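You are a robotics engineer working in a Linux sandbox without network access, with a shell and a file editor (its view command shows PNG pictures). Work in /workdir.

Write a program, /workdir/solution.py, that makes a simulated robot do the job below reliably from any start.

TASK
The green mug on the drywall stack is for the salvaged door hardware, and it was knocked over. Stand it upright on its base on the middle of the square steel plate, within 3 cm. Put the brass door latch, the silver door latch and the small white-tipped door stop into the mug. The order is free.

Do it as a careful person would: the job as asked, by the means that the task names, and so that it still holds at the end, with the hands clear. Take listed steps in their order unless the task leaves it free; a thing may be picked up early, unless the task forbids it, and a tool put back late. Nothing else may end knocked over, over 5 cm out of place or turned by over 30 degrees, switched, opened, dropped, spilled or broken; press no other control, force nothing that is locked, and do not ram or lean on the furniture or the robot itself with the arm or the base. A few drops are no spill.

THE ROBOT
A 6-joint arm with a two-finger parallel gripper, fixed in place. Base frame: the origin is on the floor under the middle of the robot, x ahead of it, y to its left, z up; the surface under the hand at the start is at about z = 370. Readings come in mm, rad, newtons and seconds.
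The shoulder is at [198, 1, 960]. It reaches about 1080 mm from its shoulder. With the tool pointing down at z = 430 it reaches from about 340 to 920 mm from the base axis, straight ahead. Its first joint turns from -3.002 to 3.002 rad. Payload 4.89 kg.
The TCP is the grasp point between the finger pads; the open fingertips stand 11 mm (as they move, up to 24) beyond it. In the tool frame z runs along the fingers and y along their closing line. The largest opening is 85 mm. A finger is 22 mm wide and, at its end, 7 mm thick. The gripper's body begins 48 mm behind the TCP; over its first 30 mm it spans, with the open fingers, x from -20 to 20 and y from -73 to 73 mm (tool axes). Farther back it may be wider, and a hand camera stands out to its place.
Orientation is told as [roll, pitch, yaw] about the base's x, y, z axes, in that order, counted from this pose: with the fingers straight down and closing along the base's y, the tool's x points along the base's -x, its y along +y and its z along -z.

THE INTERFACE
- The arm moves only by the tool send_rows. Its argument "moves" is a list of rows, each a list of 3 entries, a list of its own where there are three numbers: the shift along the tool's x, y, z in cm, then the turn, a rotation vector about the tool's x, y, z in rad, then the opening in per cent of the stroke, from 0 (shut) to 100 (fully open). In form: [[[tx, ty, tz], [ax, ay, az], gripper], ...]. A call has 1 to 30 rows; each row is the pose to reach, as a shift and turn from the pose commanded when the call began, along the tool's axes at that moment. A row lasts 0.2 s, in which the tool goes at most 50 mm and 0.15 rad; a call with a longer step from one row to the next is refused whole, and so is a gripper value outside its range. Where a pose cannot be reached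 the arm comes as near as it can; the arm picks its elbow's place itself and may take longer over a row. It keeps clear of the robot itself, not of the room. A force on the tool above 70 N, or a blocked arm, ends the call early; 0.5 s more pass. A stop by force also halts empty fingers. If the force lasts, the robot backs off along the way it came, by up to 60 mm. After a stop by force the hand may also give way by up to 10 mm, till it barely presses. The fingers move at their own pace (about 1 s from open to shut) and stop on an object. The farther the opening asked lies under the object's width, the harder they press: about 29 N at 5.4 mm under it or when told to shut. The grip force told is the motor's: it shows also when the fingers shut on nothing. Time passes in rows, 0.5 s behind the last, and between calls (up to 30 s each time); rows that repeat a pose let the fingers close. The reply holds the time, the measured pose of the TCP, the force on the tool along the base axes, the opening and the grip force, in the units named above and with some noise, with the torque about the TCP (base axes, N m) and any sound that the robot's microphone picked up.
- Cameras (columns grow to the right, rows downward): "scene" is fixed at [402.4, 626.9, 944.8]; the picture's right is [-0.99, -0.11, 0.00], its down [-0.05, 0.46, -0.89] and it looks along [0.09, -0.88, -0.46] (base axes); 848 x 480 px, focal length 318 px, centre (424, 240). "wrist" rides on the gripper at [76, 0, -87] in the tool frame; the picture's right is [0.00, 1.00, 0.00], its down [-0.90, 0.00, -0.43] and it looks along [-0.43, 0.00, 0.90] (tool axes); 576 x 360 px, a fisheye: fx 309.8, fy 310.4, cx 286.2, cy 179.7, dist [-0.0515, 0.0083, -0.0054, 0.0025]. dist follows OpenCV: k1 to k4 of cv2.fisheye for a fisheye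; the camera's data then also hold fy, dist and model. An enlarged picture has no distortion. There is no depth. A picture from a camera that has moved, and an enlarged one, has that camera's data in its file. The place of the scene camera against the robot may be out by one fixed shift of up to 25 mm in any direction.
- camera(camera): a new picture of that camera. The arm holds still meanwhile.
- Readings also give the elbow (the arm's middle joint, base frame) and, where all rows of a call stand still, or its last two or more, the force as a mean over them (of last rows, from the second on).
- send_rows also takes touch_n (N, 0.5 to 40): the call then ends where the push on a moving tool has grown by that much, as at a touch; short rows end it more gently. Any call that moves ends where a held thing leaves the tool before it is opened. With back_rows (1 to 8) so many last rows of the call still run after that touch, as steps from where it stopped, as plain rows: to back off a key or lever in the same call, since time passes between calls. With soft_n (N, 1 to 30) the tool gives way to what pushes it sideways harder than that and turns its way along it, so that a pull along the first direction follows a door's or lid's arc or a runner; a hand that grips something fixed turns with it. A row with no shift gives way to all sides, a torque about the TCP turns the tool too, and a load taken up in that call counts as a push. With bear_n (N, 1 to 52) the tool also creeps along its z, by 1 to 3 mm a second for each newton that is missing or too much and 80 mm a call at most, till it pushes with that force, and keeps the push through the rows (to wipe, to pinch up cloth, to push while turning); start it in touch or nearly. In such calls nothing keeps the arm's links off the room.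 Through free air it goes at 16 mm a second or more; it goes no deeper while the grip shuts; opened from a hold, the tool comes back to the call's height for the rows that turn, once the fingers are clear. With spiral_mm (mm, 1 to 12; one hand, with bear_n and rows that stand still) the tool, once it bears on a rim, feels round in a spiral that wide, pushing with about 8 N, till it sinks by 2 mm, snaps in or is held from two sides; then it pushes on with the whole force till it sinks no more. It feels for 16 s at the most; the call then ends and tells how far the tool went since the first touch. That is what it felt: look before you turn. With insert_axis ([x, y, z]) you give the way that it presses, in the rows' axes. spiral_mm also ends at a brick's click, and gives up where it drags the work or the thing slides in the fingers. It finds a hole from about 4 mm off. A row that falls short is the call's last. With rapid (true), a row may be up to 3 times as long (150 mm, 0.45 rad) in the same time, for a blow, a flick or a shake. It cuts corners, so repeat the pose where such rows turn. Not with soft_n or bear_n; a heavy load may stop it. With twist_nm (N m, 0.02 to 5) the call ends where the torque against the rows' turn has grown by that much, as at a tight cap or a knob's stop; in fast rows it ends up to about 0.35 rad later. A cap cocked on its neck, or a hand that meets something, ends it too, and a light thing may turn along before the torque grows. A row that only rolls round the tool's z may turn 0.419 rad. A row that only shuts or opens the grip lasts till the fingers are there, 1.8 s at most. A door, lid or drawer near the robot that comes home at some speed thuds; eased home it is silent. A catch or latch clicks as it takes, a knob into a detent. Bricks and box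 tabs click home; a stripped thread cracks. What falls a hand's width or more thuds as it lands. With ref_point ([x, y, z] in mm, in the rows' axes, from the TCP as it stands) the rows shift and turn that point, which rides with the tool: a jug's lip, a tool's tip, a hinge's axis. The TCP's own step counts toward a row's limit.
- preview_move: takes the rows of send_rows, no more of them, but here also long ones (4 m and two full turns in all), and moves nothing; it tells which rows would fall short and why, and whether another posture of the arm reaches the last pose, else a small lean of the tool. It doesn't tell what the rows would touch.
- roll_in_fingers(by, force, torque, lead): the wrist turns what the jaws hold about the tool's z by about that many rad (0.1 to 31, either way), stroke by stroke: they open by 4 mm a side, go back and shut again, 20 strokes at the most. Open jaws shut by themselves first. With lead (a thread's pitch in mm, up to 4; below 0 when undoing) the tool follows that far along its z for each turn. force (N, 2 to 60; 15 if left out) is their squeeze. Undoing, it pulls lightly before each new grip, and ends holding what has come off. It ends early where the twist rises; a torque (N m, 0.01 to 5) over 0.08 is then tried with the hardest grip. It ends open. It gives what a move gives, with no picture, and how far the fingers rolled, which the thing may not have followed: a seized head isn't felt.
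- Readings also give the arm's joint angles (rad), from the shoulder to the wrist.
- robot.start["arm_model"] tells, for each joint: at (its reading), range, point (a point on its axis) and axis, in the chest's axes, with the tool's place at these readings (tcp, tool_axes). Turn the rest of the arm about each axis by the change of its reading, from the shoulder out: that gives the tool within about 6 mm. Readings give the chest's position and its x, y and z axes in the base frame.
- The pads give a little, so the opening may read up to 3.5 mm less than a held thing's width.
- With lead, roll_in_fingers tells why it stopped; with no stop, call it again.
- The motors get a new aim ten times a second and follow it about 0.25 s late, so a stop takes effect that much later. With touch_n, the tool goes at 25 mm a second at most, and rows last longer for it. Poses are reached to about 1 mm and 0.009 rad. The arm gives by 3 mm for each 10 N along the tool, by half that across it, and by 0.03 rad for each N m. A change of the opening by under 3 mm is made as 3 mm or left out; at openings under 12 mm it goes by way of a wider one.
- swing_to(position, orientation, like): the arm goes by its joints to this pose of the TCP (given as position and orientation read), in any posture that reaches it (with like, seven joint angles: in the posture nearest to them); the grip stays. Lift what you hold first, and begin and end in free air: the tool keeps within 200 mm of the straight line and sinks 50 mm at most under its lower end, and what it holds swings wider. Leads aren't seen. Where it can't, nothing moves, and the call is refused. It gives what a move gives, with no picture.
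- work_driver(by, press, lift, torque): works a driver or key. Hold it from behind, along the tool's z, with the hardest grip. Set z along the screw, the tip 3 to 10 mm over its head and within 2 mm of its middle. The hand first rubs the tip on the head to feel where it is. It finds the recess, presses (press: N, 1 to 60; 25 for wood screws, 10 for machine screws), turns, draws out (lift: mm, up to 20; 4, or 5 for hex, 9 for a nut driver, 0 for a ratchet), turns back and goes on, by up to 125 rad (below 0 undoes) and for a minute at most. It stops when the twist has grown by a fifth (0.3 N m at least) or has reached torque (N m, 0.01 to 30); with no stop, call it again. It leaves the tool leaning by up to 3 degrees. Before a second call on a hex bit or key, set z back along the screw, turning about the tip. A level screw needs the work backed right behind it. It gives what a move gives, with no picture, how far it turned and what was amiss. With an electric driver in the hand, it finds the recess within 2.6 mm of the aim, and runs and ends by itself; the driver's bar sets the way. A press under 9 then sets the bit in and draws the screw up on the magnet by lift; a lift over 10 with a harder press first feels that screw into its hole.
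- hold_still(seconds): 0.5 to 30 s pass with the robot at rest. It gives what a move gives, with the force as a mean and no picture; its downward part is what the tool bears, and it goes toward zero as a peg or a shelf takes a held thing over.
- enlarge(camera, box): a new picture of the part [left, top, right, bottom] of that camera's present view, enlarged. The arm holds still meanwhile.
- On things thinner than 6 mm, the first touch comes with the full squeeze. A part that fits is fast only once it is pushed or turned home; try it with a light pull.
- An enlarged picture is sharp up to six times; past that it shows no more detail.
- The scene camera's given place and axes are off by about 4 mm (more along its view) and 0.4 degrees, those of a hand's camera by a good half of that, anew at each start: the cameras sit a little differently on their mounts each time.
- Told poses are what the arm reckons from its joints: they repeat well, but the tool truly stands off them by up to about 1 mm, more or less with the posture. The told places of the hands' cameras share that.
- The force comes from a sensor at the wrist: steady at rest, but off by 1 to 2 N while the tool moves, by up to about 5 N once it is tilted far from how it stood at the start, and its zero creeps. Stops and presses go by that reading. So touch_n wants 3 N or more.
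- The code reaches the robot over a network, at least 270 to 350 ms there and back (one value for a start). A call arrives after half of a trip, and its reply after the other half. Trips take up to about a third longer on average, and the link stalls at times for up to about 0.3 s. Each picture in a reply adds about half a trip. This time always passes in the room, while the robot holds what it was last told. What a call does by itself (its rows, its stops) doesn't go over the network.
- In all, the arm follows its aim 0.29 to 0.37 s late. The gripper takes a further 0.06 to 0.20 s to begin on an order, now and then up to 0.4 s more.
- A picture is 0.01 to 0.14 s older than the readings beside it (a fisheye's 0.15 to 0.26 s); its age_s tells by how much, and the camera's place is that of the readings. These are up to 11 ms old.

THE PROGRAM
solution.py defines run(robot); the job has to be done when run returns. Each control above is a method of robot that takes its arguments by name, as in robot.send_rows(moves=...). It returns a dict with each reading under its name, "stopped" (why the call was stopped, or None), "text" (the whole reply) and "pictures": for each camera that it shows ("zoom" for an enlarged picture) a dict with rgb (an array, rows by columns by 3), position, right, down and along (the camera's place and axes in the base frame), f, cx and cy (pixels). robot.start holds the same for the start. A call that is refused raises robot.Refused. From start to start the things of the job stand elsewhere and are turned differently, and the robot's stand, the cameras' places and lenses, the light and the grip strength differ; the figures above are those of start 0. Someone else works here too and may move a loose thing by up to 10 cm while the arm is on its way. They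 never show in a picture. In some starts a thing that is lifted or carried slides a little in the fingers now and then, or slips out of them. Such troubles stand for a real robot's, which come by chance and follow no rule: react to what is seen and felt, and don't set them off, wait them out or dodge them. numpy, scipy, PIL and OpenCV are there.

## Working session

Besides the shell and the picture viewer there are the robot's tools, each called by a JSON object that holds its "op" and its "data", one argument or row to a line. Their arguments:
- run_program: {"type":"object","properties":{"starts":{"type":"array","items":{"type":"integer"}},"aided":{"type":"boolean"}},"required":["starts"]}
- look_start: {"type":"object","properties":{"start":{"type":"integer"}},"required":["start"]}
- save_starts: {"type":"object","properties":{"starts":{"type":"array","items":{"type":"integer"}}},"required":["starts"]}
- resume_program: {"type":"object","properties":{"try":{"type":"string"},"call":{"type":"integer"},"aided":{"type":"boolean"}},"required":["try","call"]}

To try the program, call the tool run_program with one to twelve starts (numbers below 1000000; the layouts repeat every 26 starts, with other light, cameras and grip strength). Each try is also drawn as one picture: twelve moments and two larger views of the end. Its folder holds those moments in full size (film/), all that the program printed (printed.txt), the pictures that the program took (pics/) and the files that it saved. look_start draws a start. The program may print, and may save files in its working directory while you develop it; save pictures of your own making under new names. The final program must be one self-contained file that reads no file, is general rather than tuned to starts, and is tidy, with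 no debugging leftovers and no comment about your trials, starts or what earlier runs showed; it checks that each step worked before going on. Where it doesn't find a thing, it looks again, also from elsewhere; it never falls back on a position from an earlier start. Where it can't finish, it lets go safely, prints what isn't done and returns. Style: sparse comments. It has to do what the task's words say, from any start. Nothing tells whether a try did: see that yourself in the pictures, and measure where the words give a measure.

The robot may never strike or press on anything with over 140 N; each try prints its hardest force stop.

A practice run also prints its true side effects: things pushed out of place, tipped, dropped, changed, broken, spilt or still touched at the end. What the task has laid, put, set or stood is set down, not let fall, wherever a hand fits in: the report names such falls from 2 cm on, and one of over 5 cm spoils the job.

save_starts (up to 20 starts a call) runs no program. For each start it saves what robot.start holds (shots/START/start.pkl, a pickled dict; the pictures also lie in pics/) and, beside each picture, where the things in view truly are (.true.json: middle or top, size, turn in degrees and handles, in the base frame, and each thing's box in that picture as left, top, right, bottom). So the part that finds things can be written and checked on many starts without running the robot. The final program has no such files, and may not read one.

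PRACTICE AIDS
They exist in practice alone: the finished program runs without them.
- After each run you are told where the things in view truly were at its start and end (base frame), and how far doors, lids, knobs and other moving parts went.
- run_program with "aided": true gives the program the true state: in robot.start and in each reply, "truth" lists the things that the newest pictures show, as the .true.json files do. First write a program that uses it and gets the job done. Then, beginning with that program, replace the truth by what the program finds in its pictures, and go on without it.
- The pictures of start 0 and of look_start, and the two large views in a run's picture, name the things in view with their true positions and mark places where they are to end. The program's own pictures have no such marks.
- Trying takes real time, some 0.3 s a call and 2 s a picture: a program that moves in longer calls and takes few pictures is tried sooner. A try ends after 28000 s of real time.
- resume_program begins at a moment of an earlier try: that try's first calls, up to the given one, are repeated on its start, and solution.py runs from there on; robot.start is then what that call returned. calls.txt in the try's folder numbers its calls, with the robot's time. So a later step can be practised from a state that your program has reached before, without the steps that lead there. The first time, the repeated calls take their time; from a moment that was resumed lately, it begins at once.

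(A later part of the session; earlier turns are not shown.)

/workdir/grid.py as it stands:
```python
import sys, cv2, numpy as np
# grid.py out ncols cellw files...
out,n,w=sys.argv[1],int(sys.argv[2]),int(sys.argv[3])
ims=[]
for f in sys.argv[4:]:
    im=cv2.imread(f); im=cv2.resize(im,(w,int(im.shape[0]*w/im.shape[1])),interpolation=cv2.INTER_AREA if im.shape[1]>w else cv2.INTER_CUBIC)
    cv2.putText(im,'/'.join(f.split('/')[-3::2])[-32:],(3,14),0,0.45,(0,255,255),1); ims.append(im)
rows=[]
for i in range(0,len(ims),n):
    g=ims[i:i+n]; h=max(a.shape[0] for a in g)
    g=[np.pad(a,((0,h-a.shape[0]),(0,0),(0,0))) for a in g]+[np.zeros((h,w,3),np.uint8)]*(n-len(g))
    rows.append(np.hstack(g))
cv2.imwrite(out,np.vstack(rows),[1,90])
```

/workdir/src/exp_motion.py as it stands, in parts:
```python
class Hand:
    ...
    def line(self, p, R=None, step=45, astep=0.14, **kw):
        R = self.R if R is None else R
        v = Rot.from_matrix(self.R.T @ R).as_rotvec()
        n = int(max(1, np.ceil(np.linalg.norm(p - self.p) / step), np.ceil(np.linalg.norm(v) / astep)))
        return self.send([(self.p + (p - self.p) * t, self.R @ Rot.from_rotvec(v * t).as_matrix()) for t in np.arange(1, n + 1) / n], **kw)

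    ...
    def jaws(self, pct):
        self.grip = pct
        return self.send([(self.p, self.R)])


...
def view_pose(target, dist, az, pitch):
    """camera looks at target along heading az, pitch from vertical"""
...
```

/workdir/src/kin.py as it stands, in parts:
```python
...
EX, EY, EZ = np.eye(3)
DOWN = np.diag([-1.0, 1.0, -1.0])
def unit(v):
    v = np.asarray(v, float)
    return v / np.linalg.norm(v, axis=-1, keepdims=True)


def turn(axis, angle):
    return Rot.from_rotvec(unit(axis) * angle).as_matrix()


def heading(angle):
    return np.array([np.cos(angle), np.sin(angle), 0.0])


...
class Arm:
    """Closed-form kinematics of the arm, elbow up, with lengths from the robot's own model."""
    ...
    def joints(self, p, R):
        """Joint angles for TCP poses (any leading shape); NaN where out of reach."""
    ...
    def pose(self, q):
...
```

View /workdir/pics/g.jpg

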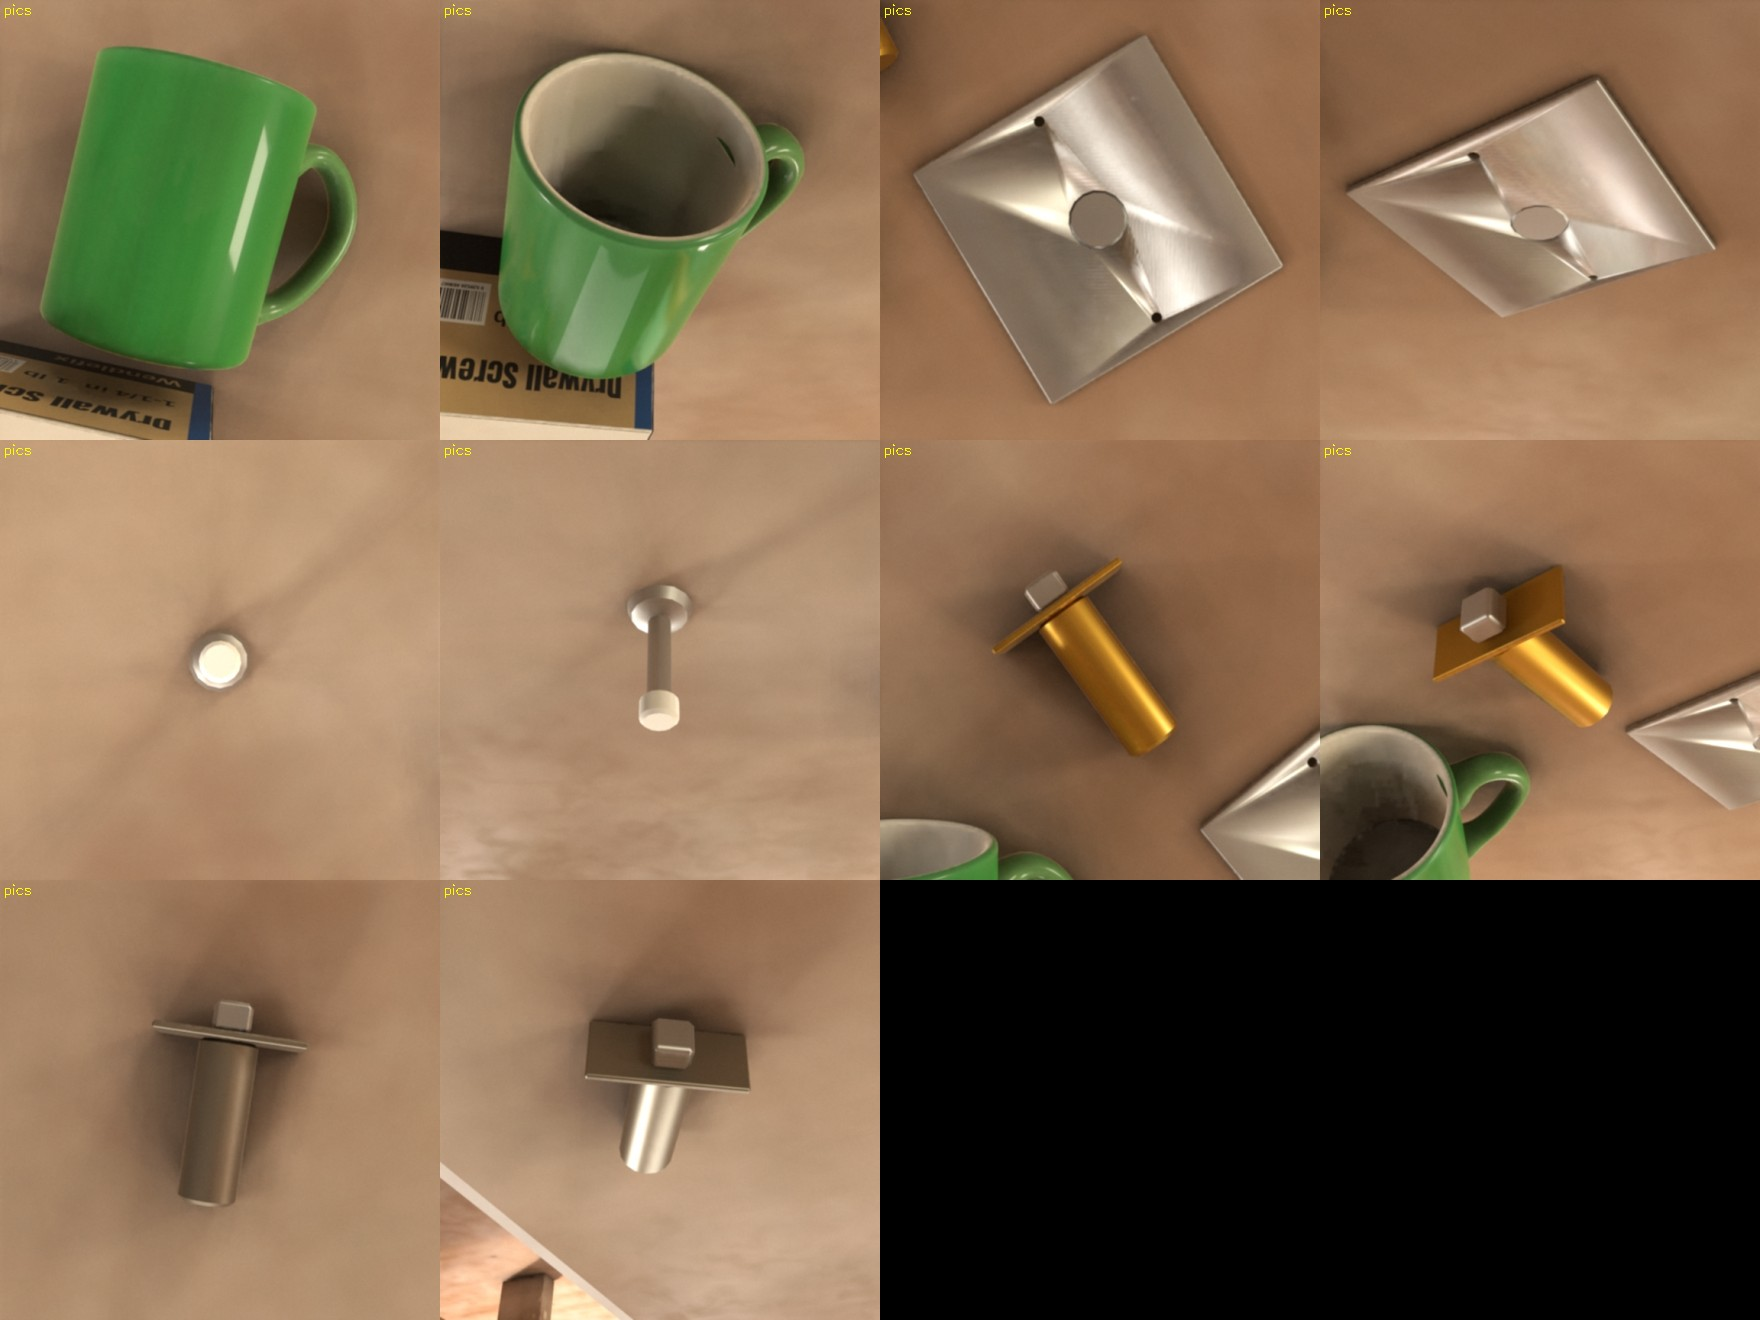

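View /workdir/pics/g2.jpg

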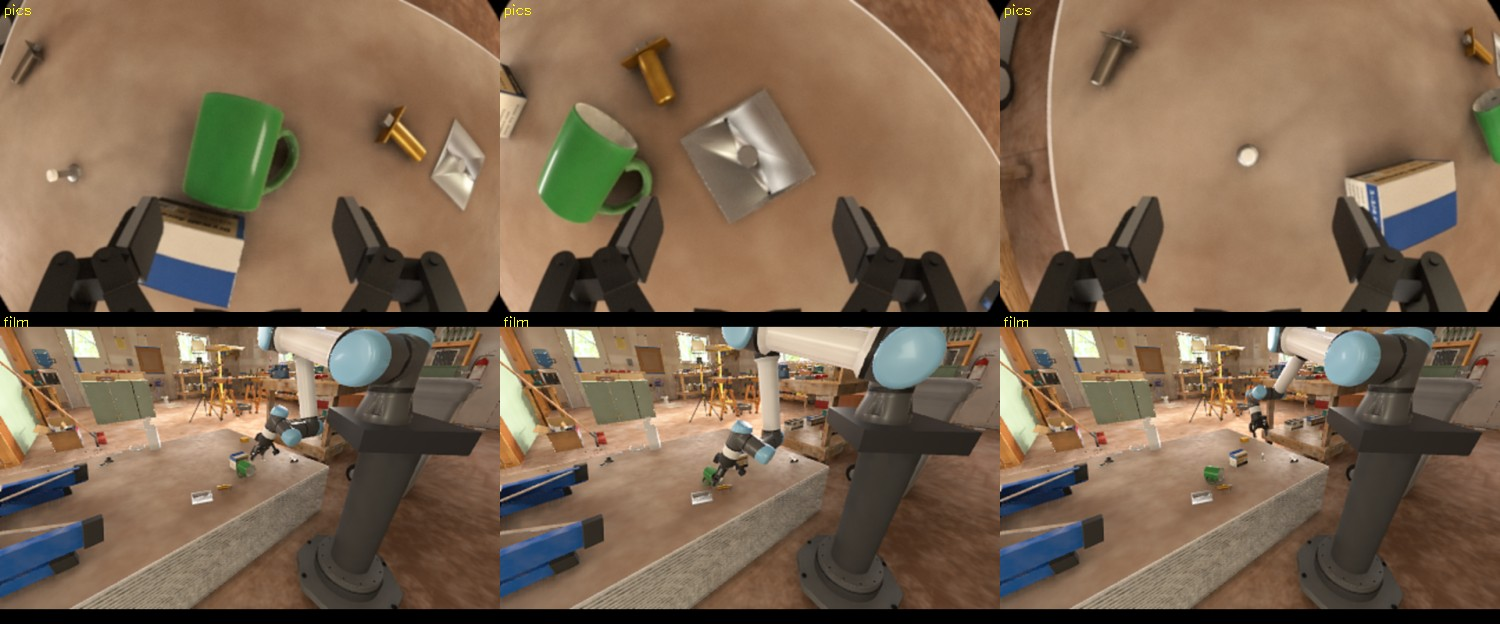

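```bash
cd /workdir && cat > src/cam.py <<'E'


class View:
    """A picture with its lens and place."""

    def __init__(self, pic):
        self.rgb = pic["rgb"]
        self.p = np.array(pic["position"], float)
        self.R = Rot.from_matrix(np.array([pic["right"], pic["down"], pic["along"]]).T).as_matrix()
        self.f = np.array([pic["f"], pic.get("fy", pic["f"])])
        self.c = np.array([pic["cx"], pic["cy"]])
        self.k = np.array(pic["dist"]) if pic.get("model") == "fisheye" else None

    def bend(self, a):
        k, s = self.k, a * a
        return a * (1 + s * (k[0] + s * (k[1] + s * (k[2] + s * k[3]))))

    def project(self, pts):
        v = (np.asarray(pts, float) - self.p) @ self.R
        if self.k is None:
            return v[..., :2] / np.maximum(v[..., 2:], 1e-6) * self.f + self.c
        r = np.maximum(np.linalg.norm(v[..., :2], axis=-1, keepdims=True), 1e-9)
        return v[..., :2] / r * self.bend(np.arctan2(r, v[..., 2:])) * self.f + self.c

    def rays(self, px):
        v = (np.asarray(px, float) - self.c) / self.f
        if self.k is None:
            return unit(np.concatenate([v, np.ones_like(v[..., :1])], -1)) @ self.R.T
        r = np.maximum(np.linalg.norm(v, axis=-1, keepdims=True), 1e-9)
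        a = r
        for _ in range(8):
            a = a + r - self.bend(a)
        return np.concatenate([v / r * np.sin(a), np.cos(a)], -1) @ self.R.T

    def at_height(self, px, z):
        d = self.rays(px)
        return self.p + d * (z - self.p[2]) / d[..., 2:]
E
cat > dev.py <<'E'
import json, cv2, glob, pickle, numpy as np
exec(open('/workdir/src/kin.py').read()); exec(open('/workdir/src/cam.py').read())
np.set_printoptions(precision=2,suppress=True,linewidth=170)
def loadpic(f):
    d=json.load(open(f[:-4]+'.json')); d['rgb']=cv2.imread(f)[:,:,::-1].copy(); return d
def load(f): return View(loadpic(f))
def ortho(v,c,half,res,z,ang=0):
    g=np.arange(-half,half,res); X,Y=np.meshgrid(g,g)
    P=np.array([c[0],c[1],z])+X[...,None]*heading(ang)-Y[...,None]*heading(ang+np.pi/2)
    px=v.project(P).astype(np.float32)
    return cv2.remap(v.rgb,px[...,0],px[...,1],cv2.INTER_CUBIC)
def gridlines(im,half,res,step=10):
    im=im[:,:,::-1].copy()
    for k in np.arange(-(half//step)*step,half,step):
        i=int(round((k+half)/res)); o=im.copy()
        col=(0,0,255) if k==0 else (255,255,255)
        cv2.line(o,(i,0),(i,im.shape[0]),col,1); cv2.line(o,(0,i),(im.shape[1],i),col,1)
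        im=cv2.addWeighted(o,0.3,im,0.7,0)
    return im
E
cat > t2.py <<'E'
from dev import *
d='runs/004_start0/pics/'
a=gridlines(ortho(load(d+'022_zoom.png'),(633,-183),50,0.2,382,np.radians(-160)),50,0.2)
b=gridlines(ortho(load(d+'028_zoom.png'),(234,-571),50,0.2,382,np.radians(104)),50,0.2)
c=gridlines(ortho(load(d+'003_zoom.png'),(550,-355),75,0.3,409,np.radians(43)),75,0.3)
e=gridlines(ortho(load(d+'002_wrist.png'),(600,-460),125,0.5,454,np.radians(0)),125,0.5,25)
f=gridlines(ortho(load(d+'014_wrist.png'),(600,-460),125,0.5,454,np.radians(0)),125,0.5,25)
# side view of the stop
v=load(d+'018_zoom.png'); g=np.arange(-50,50,0.2); X,Y=np.meshgrid(g,g)
P=np.array([444,-560,400.])+X[...,None]*v.R[:,0]-Y[...,None]*EZ
px=v.project(P).astype(np.float32); s=gridlines(cv2.remap(v.rgb,px[...,0],px[...,1],cv2.INTER_CUBIC),50,0.2)
cv2.imwrite('pics/g.jpg',np.vstack([np.hstack([a,b,c]),np.hstack([e,f,s])]),[1,92])
E
python3 t2.py
```

```text
(no output)
```

View /workdir/pics/g.jpg

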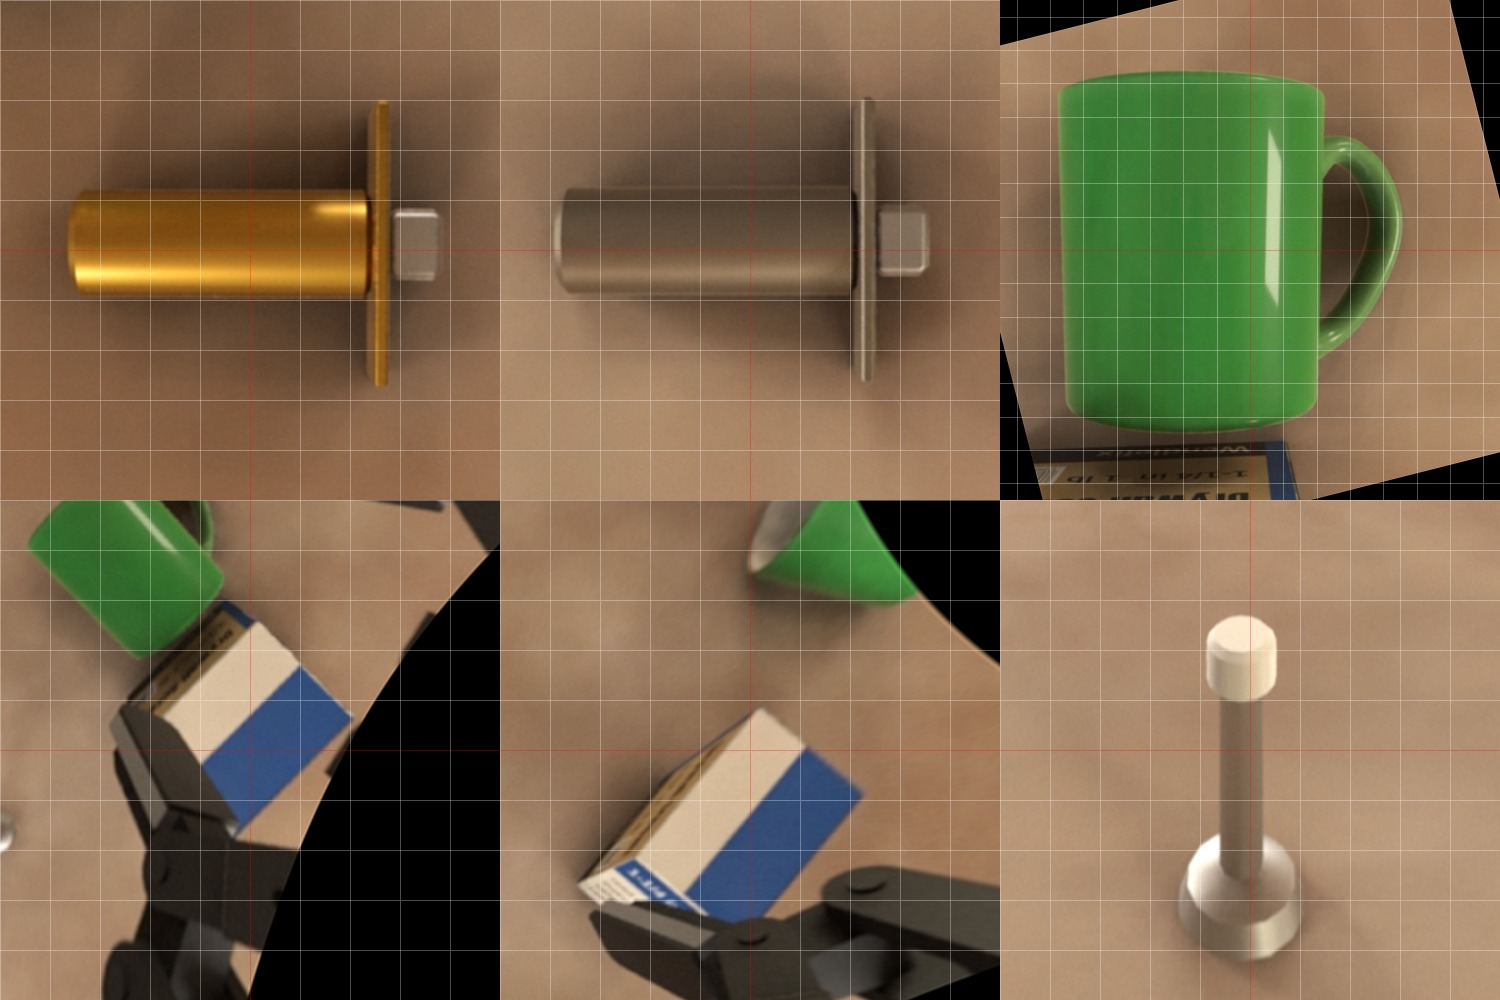

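```bash
cd /workdir && cat > t3.py <<'E'
from dev import *
exec(open('src/exp_motion.py').read())
d=pickle.load(open('shots/0/start.pkl','rb')); A=Arm(d)
c=np.array([550,-355,401.]); p0,R0=view_pose(c,260,np.arctan2(c[1],c[0]),0.9)
c=np.array([732,-98,371.]); p1,R1=view_pose(c,260,np.arctan2(c[1],c[0]),0.0)
q0,q1=A.joints(p0,R0),A.joints(p1,R1)
for t in np.linspace(0,1,9): print(A.pose(q0+(q1-q0)*t)[0])
E
python3 t3.py
```

```text
[ 467.62 -301.83  518.55]
[ 508.75 -299.69  480.57]
[ 551.82 -291.92  453.32]
[ 595.43 -277.61  437.21]
[ 637.98 -256.18  432.37]
[ 677.72 -227.48  438.73]
[ 712.89 -191.74  455.98]
[ 741.78 -149.61  483.6 ]
[ 762.86 -102.13  520.88]
```

```bash
cd /workdir
cat > src/e2.py <<'E'

def run(robot):
    np.set_printoptions(precision=3, suppress=True, linewidth=150)
    h = Hand(robot)
    v = View(robot.start['pictures']['scene'])
    a = unit(v.R[:, 2] * [1, 1, 0])
    c = v.p + a * 430
    c[2] = v.p[2] - 120
    az = np.arctan2(a[1], a[0])
    for yaw, g in ((az + np.pi / 2, 100), (az, 100), (az, 16), (az - np.pi / 2, 16)):
        R = turn(EZ, yaw) @ DOWN
        h.line(c, R)
        h.jaws(g)
        px = v.project(c + [0, 0, 110])
        r = robot.enlarge(camera='scene', box=[int(px[0] - 150), max(0, int(px[1] - 150)), int(px[0] + 150), int(px[1] + 150)])
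        print(h.at, Rot.from_matrix(h.axes).as_rotvec(), r['pictures']['zoom']['f'], h.reply['joint angles'])
        robot.camera(camera='wrist')
    robot.camera(camera='scene')
    print(robot.preview_move(moves=[[[0, 0, 100], [0, 0, 0], 100]]))
E
cat src/kin.py src/cam.py src/exp_motion.py src/e2.py > solution.py
```

```text
(no output)
```

{"op": "run_program", "data": {
  "starts": [9],
  "aided": true
}}

```text
start 9: the program ran to its end; ended at 23 s after 18 calls; force stops 0; side effects: none; picture: runs/005_start9/film.png
truly, at the start (base frame, mm): mug middle [789.0, -594.0, 401.0], turned 43.0 degrees; square steel cover middle [870.0, -462.0, 371.0], turned 17.0 degrees; door stop middle [622.0, -607.0, 397.0], turned 160.0 degrees; door latch middle [818.0, -268.0, 382.0], turned -42.0 degrees; door latch middle [544.0, -619.0, 382.0], turned 131.0 degrees
truly, at the end (base frame, mm): mug middle [789.0, -594.0, 401.0], turned 43.0 degrees; square steel cover middle [870.0, -462.0, 371.0], turned 17.0 degrees; door stop middle [622.0, -607.0, 397.0], turned 160.0 degrees; door latch middle [818.0, -268.0, 382.0], turned -42.0 degrees; door latch middle [544.0, -619.0, 382.0], turned 131.0 degrees
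send 11 err [ 0.5 -0.1  0.1] [-0.002 -0.002 -0.002] None [-1.0, 0.7, -0.2] 85.1 0.1 []
send 1 err [ 0.7 -0.   0. ] [-0.002  0.    -0.004] None [-0.8, 0.2, -0.3] 85.1 0.1 []
[ 503.8 -531.8  826.9] [ 2.137 -2.301  0.002] 650.1 [-1.07, 0.658, 0.0, 1.531, 2.19, 1.571, -2.567]
send 12 err [0.6 0.2 0. ] [-0.004  0.003  0.002] None [-0.5, -0.5, 0.2] 85.1 0.2 []
send 1 err [0.6 0.1 0. ] [-0.003  0.004  0.004] None [-0.5, -0.6, 0.1] 85.1 0.1 []
[ 503.7 -531.7  826.9] [-0.104 -3.136  0.004] 650.1 [-1.068, 0.658, 0.0, 1.531, 2.19, 1.574, -1.002]
send 1 err [0.6 0.1 0. ] [-0.003  0.004  0.004] None [-0.5, -0.3, 0.1] 85.1 0.1 []
send 1 err [0.6 0.1 0. ] [-0.003  0.004  0.004] None [-0.4, -0.6, 0.0] 14.1 0.1 []
[ 503.7 -531.7  826.9] [-0.104 -3.136  0.004] 650.1 [-1.068, 0.658, 0.0, 1.531, 2.19, 1.574, -1.002]
send 12 err [ 0.6  0.2 -0.1] [-0.003  0.004  0.002] None [-0.4, -0.4, -0.5] 14.1 0.1 []
send 1 err [0.6 0.2 0. ] [-0.004  0.003  0.004] None [-0.4, -0.6, -0.5] 14.1 0.1 []
[ 503.7 -531.6  826.9] [ 2.293  2.146 -0.008] 650.1 [-1.068, 0.658, 0.0, 1.532, 2.19, 1.576, 0.569]
{'stopped': None, 'text': 'would fall short: row 1 (row 1: joint 2 at its end (1 is at the shoulder); short by 385.0 mm and 0.0 rad; no clear posture reaches the last pose from here)', 'would fall short': 'row 1 (row 1: joint 2 at its end (1 is at the shoulder); short by 385.0 mm and 0.0 rad; no clear posture reaches the last pose from here)', 'truth': [{'name': 'mug', 'centre': [789.0, -594.0, 401.0], 'size': [116.0, 78.0, 95.0], 'yaw': 43.0, 'tilt': 89, 'foot_top_z': [339.0, 462.0], 'handles': [[819.0, -555.0, 377.0]]}, {'name': 'square steel cover', 'centre': [870.0, -462.0, 371.0], 'size': [100.0, 100.0, 3.0], 'yaw': 17.0, 'tilt': 0, 'foot_top_z': [370.0, 373.0]}, {'name': 'door stop', 'centre': [622.0, -607.0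, 397.0], 'size': [26.0, 26.0, 54.0], 'yaw': 160.0, 'tilt': 0, 'foot_top_z': [370.0, 424.0]}, {'name': 'door latch', 'centre': [818.0, -268.0, 382.0], 'size': [74.0, 56.0, 25.0], 'yaw': -42.0, 'tilt': 1, 'foot_top_z': [368.0, 395.0]}, {'name': 'door latch', 'centre': [544.0, -619.0, 382.0], 'size': [74.0, 56.0, 25.0], 'yaw': 131.0, 'tilt': 1, 'foot_top_z': [368.0, 395.0]}], 'pictures': {}}
```

```bash
cd /workdir && cat > t4.py <<'E'
from dev import *
fs=sorted(glob.glob('runs/005_start9/pics/*zoom.png'))
out=[]
for f in fs:
    v=load(f); a=unit(v.R[:,2]*[1,1,0]); r=np.cross(a,EZ)
    g=np.arange(-175,175,0.5); X,Y=np.meshgrid(g,g)
    P=np.array([503.7,-531.7,826.9+140])+X[...,None]*r-Y[...,None]*EZ
    px=v.project(P).astype(np.float32); im=cv2.remap(v.rgb,px[...,0],px[...,1],cv2.INTER_CUBIC)
    im=(255*(im/255.)**0.55).astype(np.uint8)
    out.append(gridlines(im,175,0.5,20))
cv2.imwrite('pics/g.jpg',np.vstack([np.hstack(out[:2]),np.hstack(out[2:])]),[1,90])
E
python3 t4.py
```

```text
(no output)
```

View /workdir/pics/g.jpg

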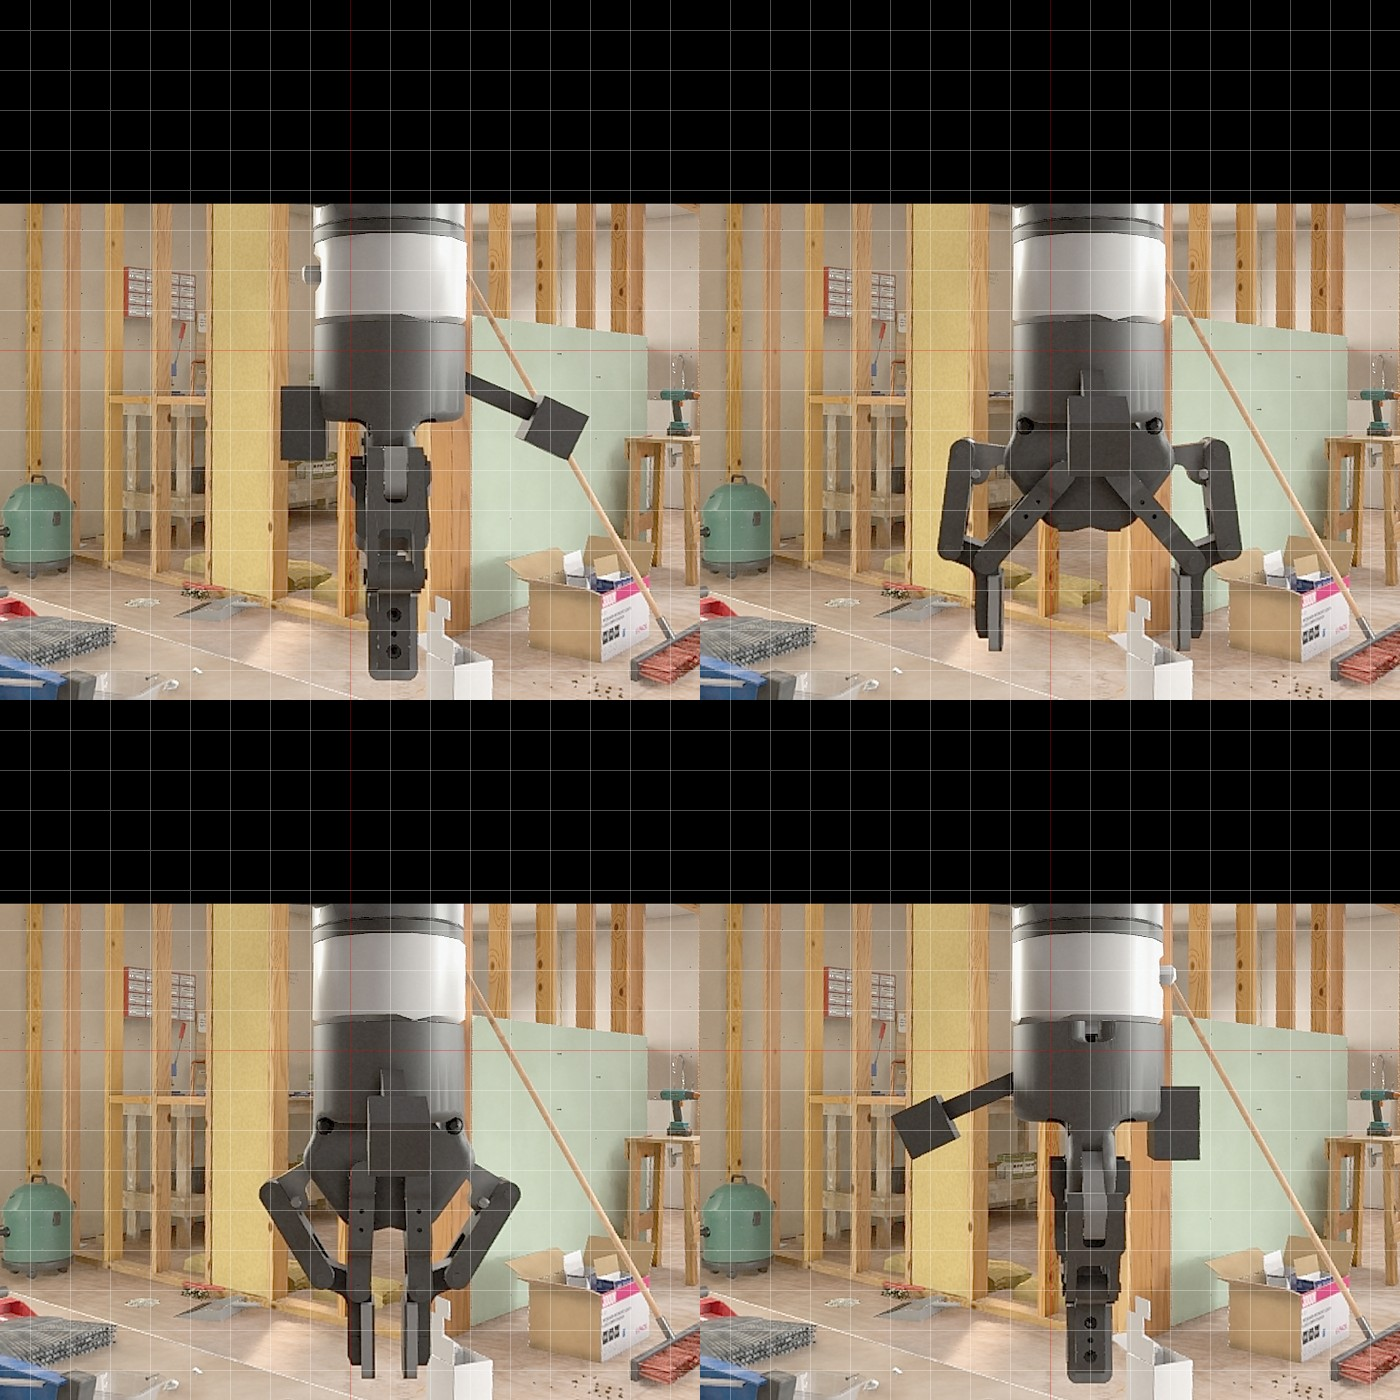

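```bash
cd /workdir
cat > src/kin.py <<'E'
"""Stand the green mug on the steel plate, with both door latches and the door stop in it."""
from itertools import product

import cv2
import numpy as np
from scipy import ndimage, optimize
from scipy.spatial.transform import Rotation as Rot

TOP = 370.0  # height of the drywall stack
EX, EY, EZ = np.eye(3)
DOWN = np.diag([-1.0, 1.0, -1.0])
rad = np.radians
norm = np.linalg.norm


class Trouble(Exception):
    """A step didn't work."""


# ---------------------------------------------------------------- geometry

def unit(v):
    v = np.asarray(v, float)
    return v / np.maximum(norm(v, axis=-1, keepdims=True), 1e-12)


def turn(axis, angle):
    return Rot.from_rotvec(unit(axis) * angle).as_matrix()


def heading(angle):
    return np.array([np.cos(angle), np.sin(angle), 0.0])


def bearing(v):
    return np.arctan2(v[1], v[0])


def wrap(angle):
    return (angle + np.pi) % (2 * np.pi) - np.pi


def between(a, b):
    return np.arccos(np.clip(unit(a) @ unit(b), -1, 1))


class Pose:
    def __init__(self, p=(0, 0, 0), R=np.eye(3)):
        self.p, self.R = np.array(p, float), R
        self.x, self.y, self.z = R.T

    @staticmethod
    def facing(p, z, x):
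        z = unit(z)
        y = unit(np.cross(z, x))
        return Pose(p, np.stack([np.cross(y, z), y, z], 1))

    def __matmul__(self, other):
        return Pose(self.p + self.R @ other.p, self.R @ other.R)

    def __add__(self, shift):
        return Pose(self.p + shift, self.R)

    def __call__(self, points):
        return points @ self.R.T + self.p

    def inv(self):
        return Pose(-self.p @ self.R, self.R.T)

    def turned(self, axis, angle, about=None):
        about, R = self.p if about is None else about, turn(axis, angle)
        return Pose(about + R @ (self.p - about), R @ self.R)

    def gap(self, other):
        return norm(self.p - other.p), np.arccos(np.clip((np.sum(self.R * other.R) - 1) / 2, -1, 1))

    def toward(self, other, t):
        v = Rot.from_matrix(self.R.T @ other.R).as_rotvec()
        return Pose(self.p + (other.p - self.p) * t, self.R @ Rot.from_rotvec(v * t).as_matrix())


def line(a, b, step=8.0, swing=0.06):
    far, angle = a.gap(b)
    n = int(max(far / step, angle / swing)) + 1
    return [a.toward(b, (i + 1) / n) for i in range(n)]


class Arm:
    """Closed-form kinematics, elbow up, with the lengths of the robot's own model."""

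    def __init__(self, start):
        model, real = start["arm_model"], [0, 1, 3, 4, 5, 6]
        pt, ax = np.array(model["point"])[real], np.array(model["axis"])[real]
        self.low, self.high = np.array(model["range"])[real].T
        self.base = np.array(start["chest position"]) + [pt[0, 0], pt[0, 1], pt[1, 2]]
        self.upper = norm(np.cross(pt[2] - pt[1], ax[1]))
        self.fore = norm(np.cross(pt[3] - pt[2], ax[1]))
        self.side = (pt[4] - pt[0]) @ ax[1]
        self.wrist = abs((pt[5] - pt[3]) @ ax[4])
        self.hand = (np.array(model["tcp"]) - pt[4]) @ ax[5]

    def joints(self, pose):
        """Joint angles for a TCP pose, or None where it is out of reach."""
        w = pose.p - self.hand * pose.z - self.base
        out = np.hypot(w[0], w[1])
        if out < self.side + 20:
            return None
        q1 = bearing(w) - np.arcsin(self.side / out)
        f, n = heading(q1), heading(q1 + np.pi / 2)
        u = unit(np.cross(pose.z, n))
        w = w - self.wrist * u
        a, b = w @ f, w[2]
        c = (a * a + b * b - self.upper ** 2 - self.fore ** 2) / (2 * self.upper * self.fore)
        if abs(c) > 1:
            return None
        q3 = np.arccos(c)
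        q2 = np.arctan2(a, b) - np.arctan2(self.fore * np.sin(q3), self.upper + self.fore * c)
        q4 = q2 + q3 - np.arctan2(-u[2], u @ f)
        q6 = np.arctan2(-pose.y @ u, -pose.x @ u) * -1
        return np.array([q1, q2, q3, q4, between(pose.z, n), q6])

    def slack(self, pose):
        """Angle left to the nearest joint stop or wrist singularity; below 0 out of reach."""
        q = self.joints(pose)
        if q is None:
            return -1.0
        return min((q - self.low).min(), (self.high - q).min(), q[4] - 0.25, 2.89 - q[4])

    def wrist_angles(self, pose):
        q = self.joints(pose)
        return np.array([q[1] + q[2] - q[3], q[4], q[5]])

    def pose_at(self, p, wrist):
        """The tool at p with the given wrist pitch, bend and roll."""
        pitch, bend, roll = wrist
        v = p - self.base
        offset = (self.side + self.hand * np.cos(bend)) / np.hypot(v[0], v[1])
        q1 = bearing(v) - np.arcsin(np.clip(offset, -1, 1))
        f, n = heading(q1), heading(q1 + np.pi / 2)
        u = f * np.cos(pitch) - EZ * np.sin(pitch)
        z = np.cross(n, u) * np.sin(bend) + n * np.cos(bend)
        return Pose.facing(p, z, -u * np.cos(roll) - np.cross(z, u) * np.sin(roll))

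    def links(self, pose):
        """Points along the wrist and the forearm."""
        q = self.joints(pose)
        f, n = heading(q[0]), heading(q[0] + np.pi / 2)
        u = unit(np.cross(pose.z, n))
        third = pose.p - self.hand * pose.z
        second = third - self.wrist * u
        first = second - (self.side - 7) * n
        elbow = first - self.fore * (np.sin(q[1] + q[2]) * f + np.cos(q[1] + q[2]) * EZ)
        legs = [(third - 15 * pose.z, third), (third, second - 15 * u), (second, first - 15 * n), (first, elbow)]
        return np.vstack([np.linspace(a, b, 5) for a, b in legs])

    def reach(self, p):
        return norm((p - self.base)[..., :2], axis=-1)

    def outward(self, p):
        return bearing(p - self.base)
E
cat > t1.py <<'E'
import sys; sys.path.insert(0,'src')
from kin import *
import pickle
np.set_printoptions(precision=3,suppress=True,linewidth=150)
for s in range(0,26,7):
    d=pickle.load(open(f'shots/{s}/start.pkl','rb'))
    A=Arm(d)
    q=np.array(d['joint angles'])[[0,1,3,4,5,6]]
    P=Pose(d['position'],Rot.from_euler('xyz',d['orientation']).as_matrix()@DOWN)
    print(A.joints(P)-q, A.pose_at(P.p,A.wrist_angles(P)).gap(P), A.links(P)[-1]-d['elbow'],A.wrist)
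# feasibility of tilted tool near the table by radius and pointing direction
for z,tilt in ((395,55),(445,45),(480,70),(450,20)):
  for cam in (1,-1):
    print('z',z,'tilt',tilt,'cam up' if cam>0 else 'cam low')
    for r in (400,450,500,550,600,650,700,750):
        row=''
        for a in range(-180,180,15):
            zz=np.sin(rad(tilt))*heading(rad(a))-np.cos(rad(tilt))*EZ
            P=Pose.facing([60+r,0,z],zz,cam*EZ)
            s=A.slack(P)
            if s<0.05: row+='.'
            else:
                L=A.links(P); row+='t' if L[:,2].min()-50<380 else ('p' if np.hypot(L[:15,0],L[:15,1]).min()<230 else '#')
        print('  ',r,row)
E
python3 t1.py
```

```text
[ 0.     0.001 -0.001 -0.001 -0.     0.   ] (np.float64(0.0), np.float64(0.0)) [ 0.511  0.168 -0.549] 99.97667000000003
[ 0.001  0.001 -0.001 -0.001  0.001  0.001] (np.float64(0.0), np.float64(0.0)) [ 0.742 -0.133  0.097] 99.98848999999998
[ 0.001  0.    -0.002 -0.001 -0.     0.001] (np.float64(0.0), np.float64(0.0)) [0.095 0.052 0.36 ] 99.97227
[-0.    -0.001 -0.    -0.001 -0.    -0.   ] (np.float64(0.0), np.float64(0.0)) [ 0.438  0.339 -0.277] 99.95091000000001
z 395 tilt 55 cam up
   400 #########......p########
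   450 ##########.....#########
   500 ##########....##########
   550 ###########.############
   600 ###########.############
   650 ...########.##########..
   700 .....######.########....
   750 ......#####.#######.....
z 395 tilt 55 cam low
   400 .########......p######..
   450 .#########.....#######..
   500 .#########....########..
   550 .#####################..
   600 .#####################..
   650 ...###################..
   700 .....###############....
   750 ......#############.....
z 445 tilt 45 cam up
   400 ##########p..ppp########
   450 ###########.pp##########
   500 ###########.############
   550 ###########.############
   600 ###########.############
   650 ###########.############
   700 ..#########.##########..
   750 ....#######.#########...
z 445 tilt 45 cam low
   400 ##########pp.ppp######..
   450 ############pp########..
   500 ######################..
   550 .######################.
   600 .######################.
   650 .######################.
   700 ..####################..
   750 ....#################...
z 480 tilt 70 cam up
   400 #########.....pp########
   450 ##########....p#########
   500 ##########....##########
   550 ###########..###########
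   600 ..#########..#########..
   650 ....#######..########...
   700 .....######..#######....
   750 ......#####..######.....
z 480 tilt 70 cam low
   400 .########.....pp#####...
   450 ..########....p######...
   500 ..########....#######...
   550 ..##########.########...
   600 ..####################..
   650 ....#################...
   700 .....###############....
   750 ......#############.....
z 450 tilt 20 cam up
   400 ###########.############
   450 ###########.############
   500 ###########.############
   550 ###########.############
   600 ###########.############
   650 ###########.############
   700 ###########.############
   750 ###########.############
z 450 tilt 20 cam low
   400 #######################.
   450 #######################.
   500 #######################.
   550 #######################.
   600 #######################.
   650 #######################.
   700 #######################.
   750 #######################.
```

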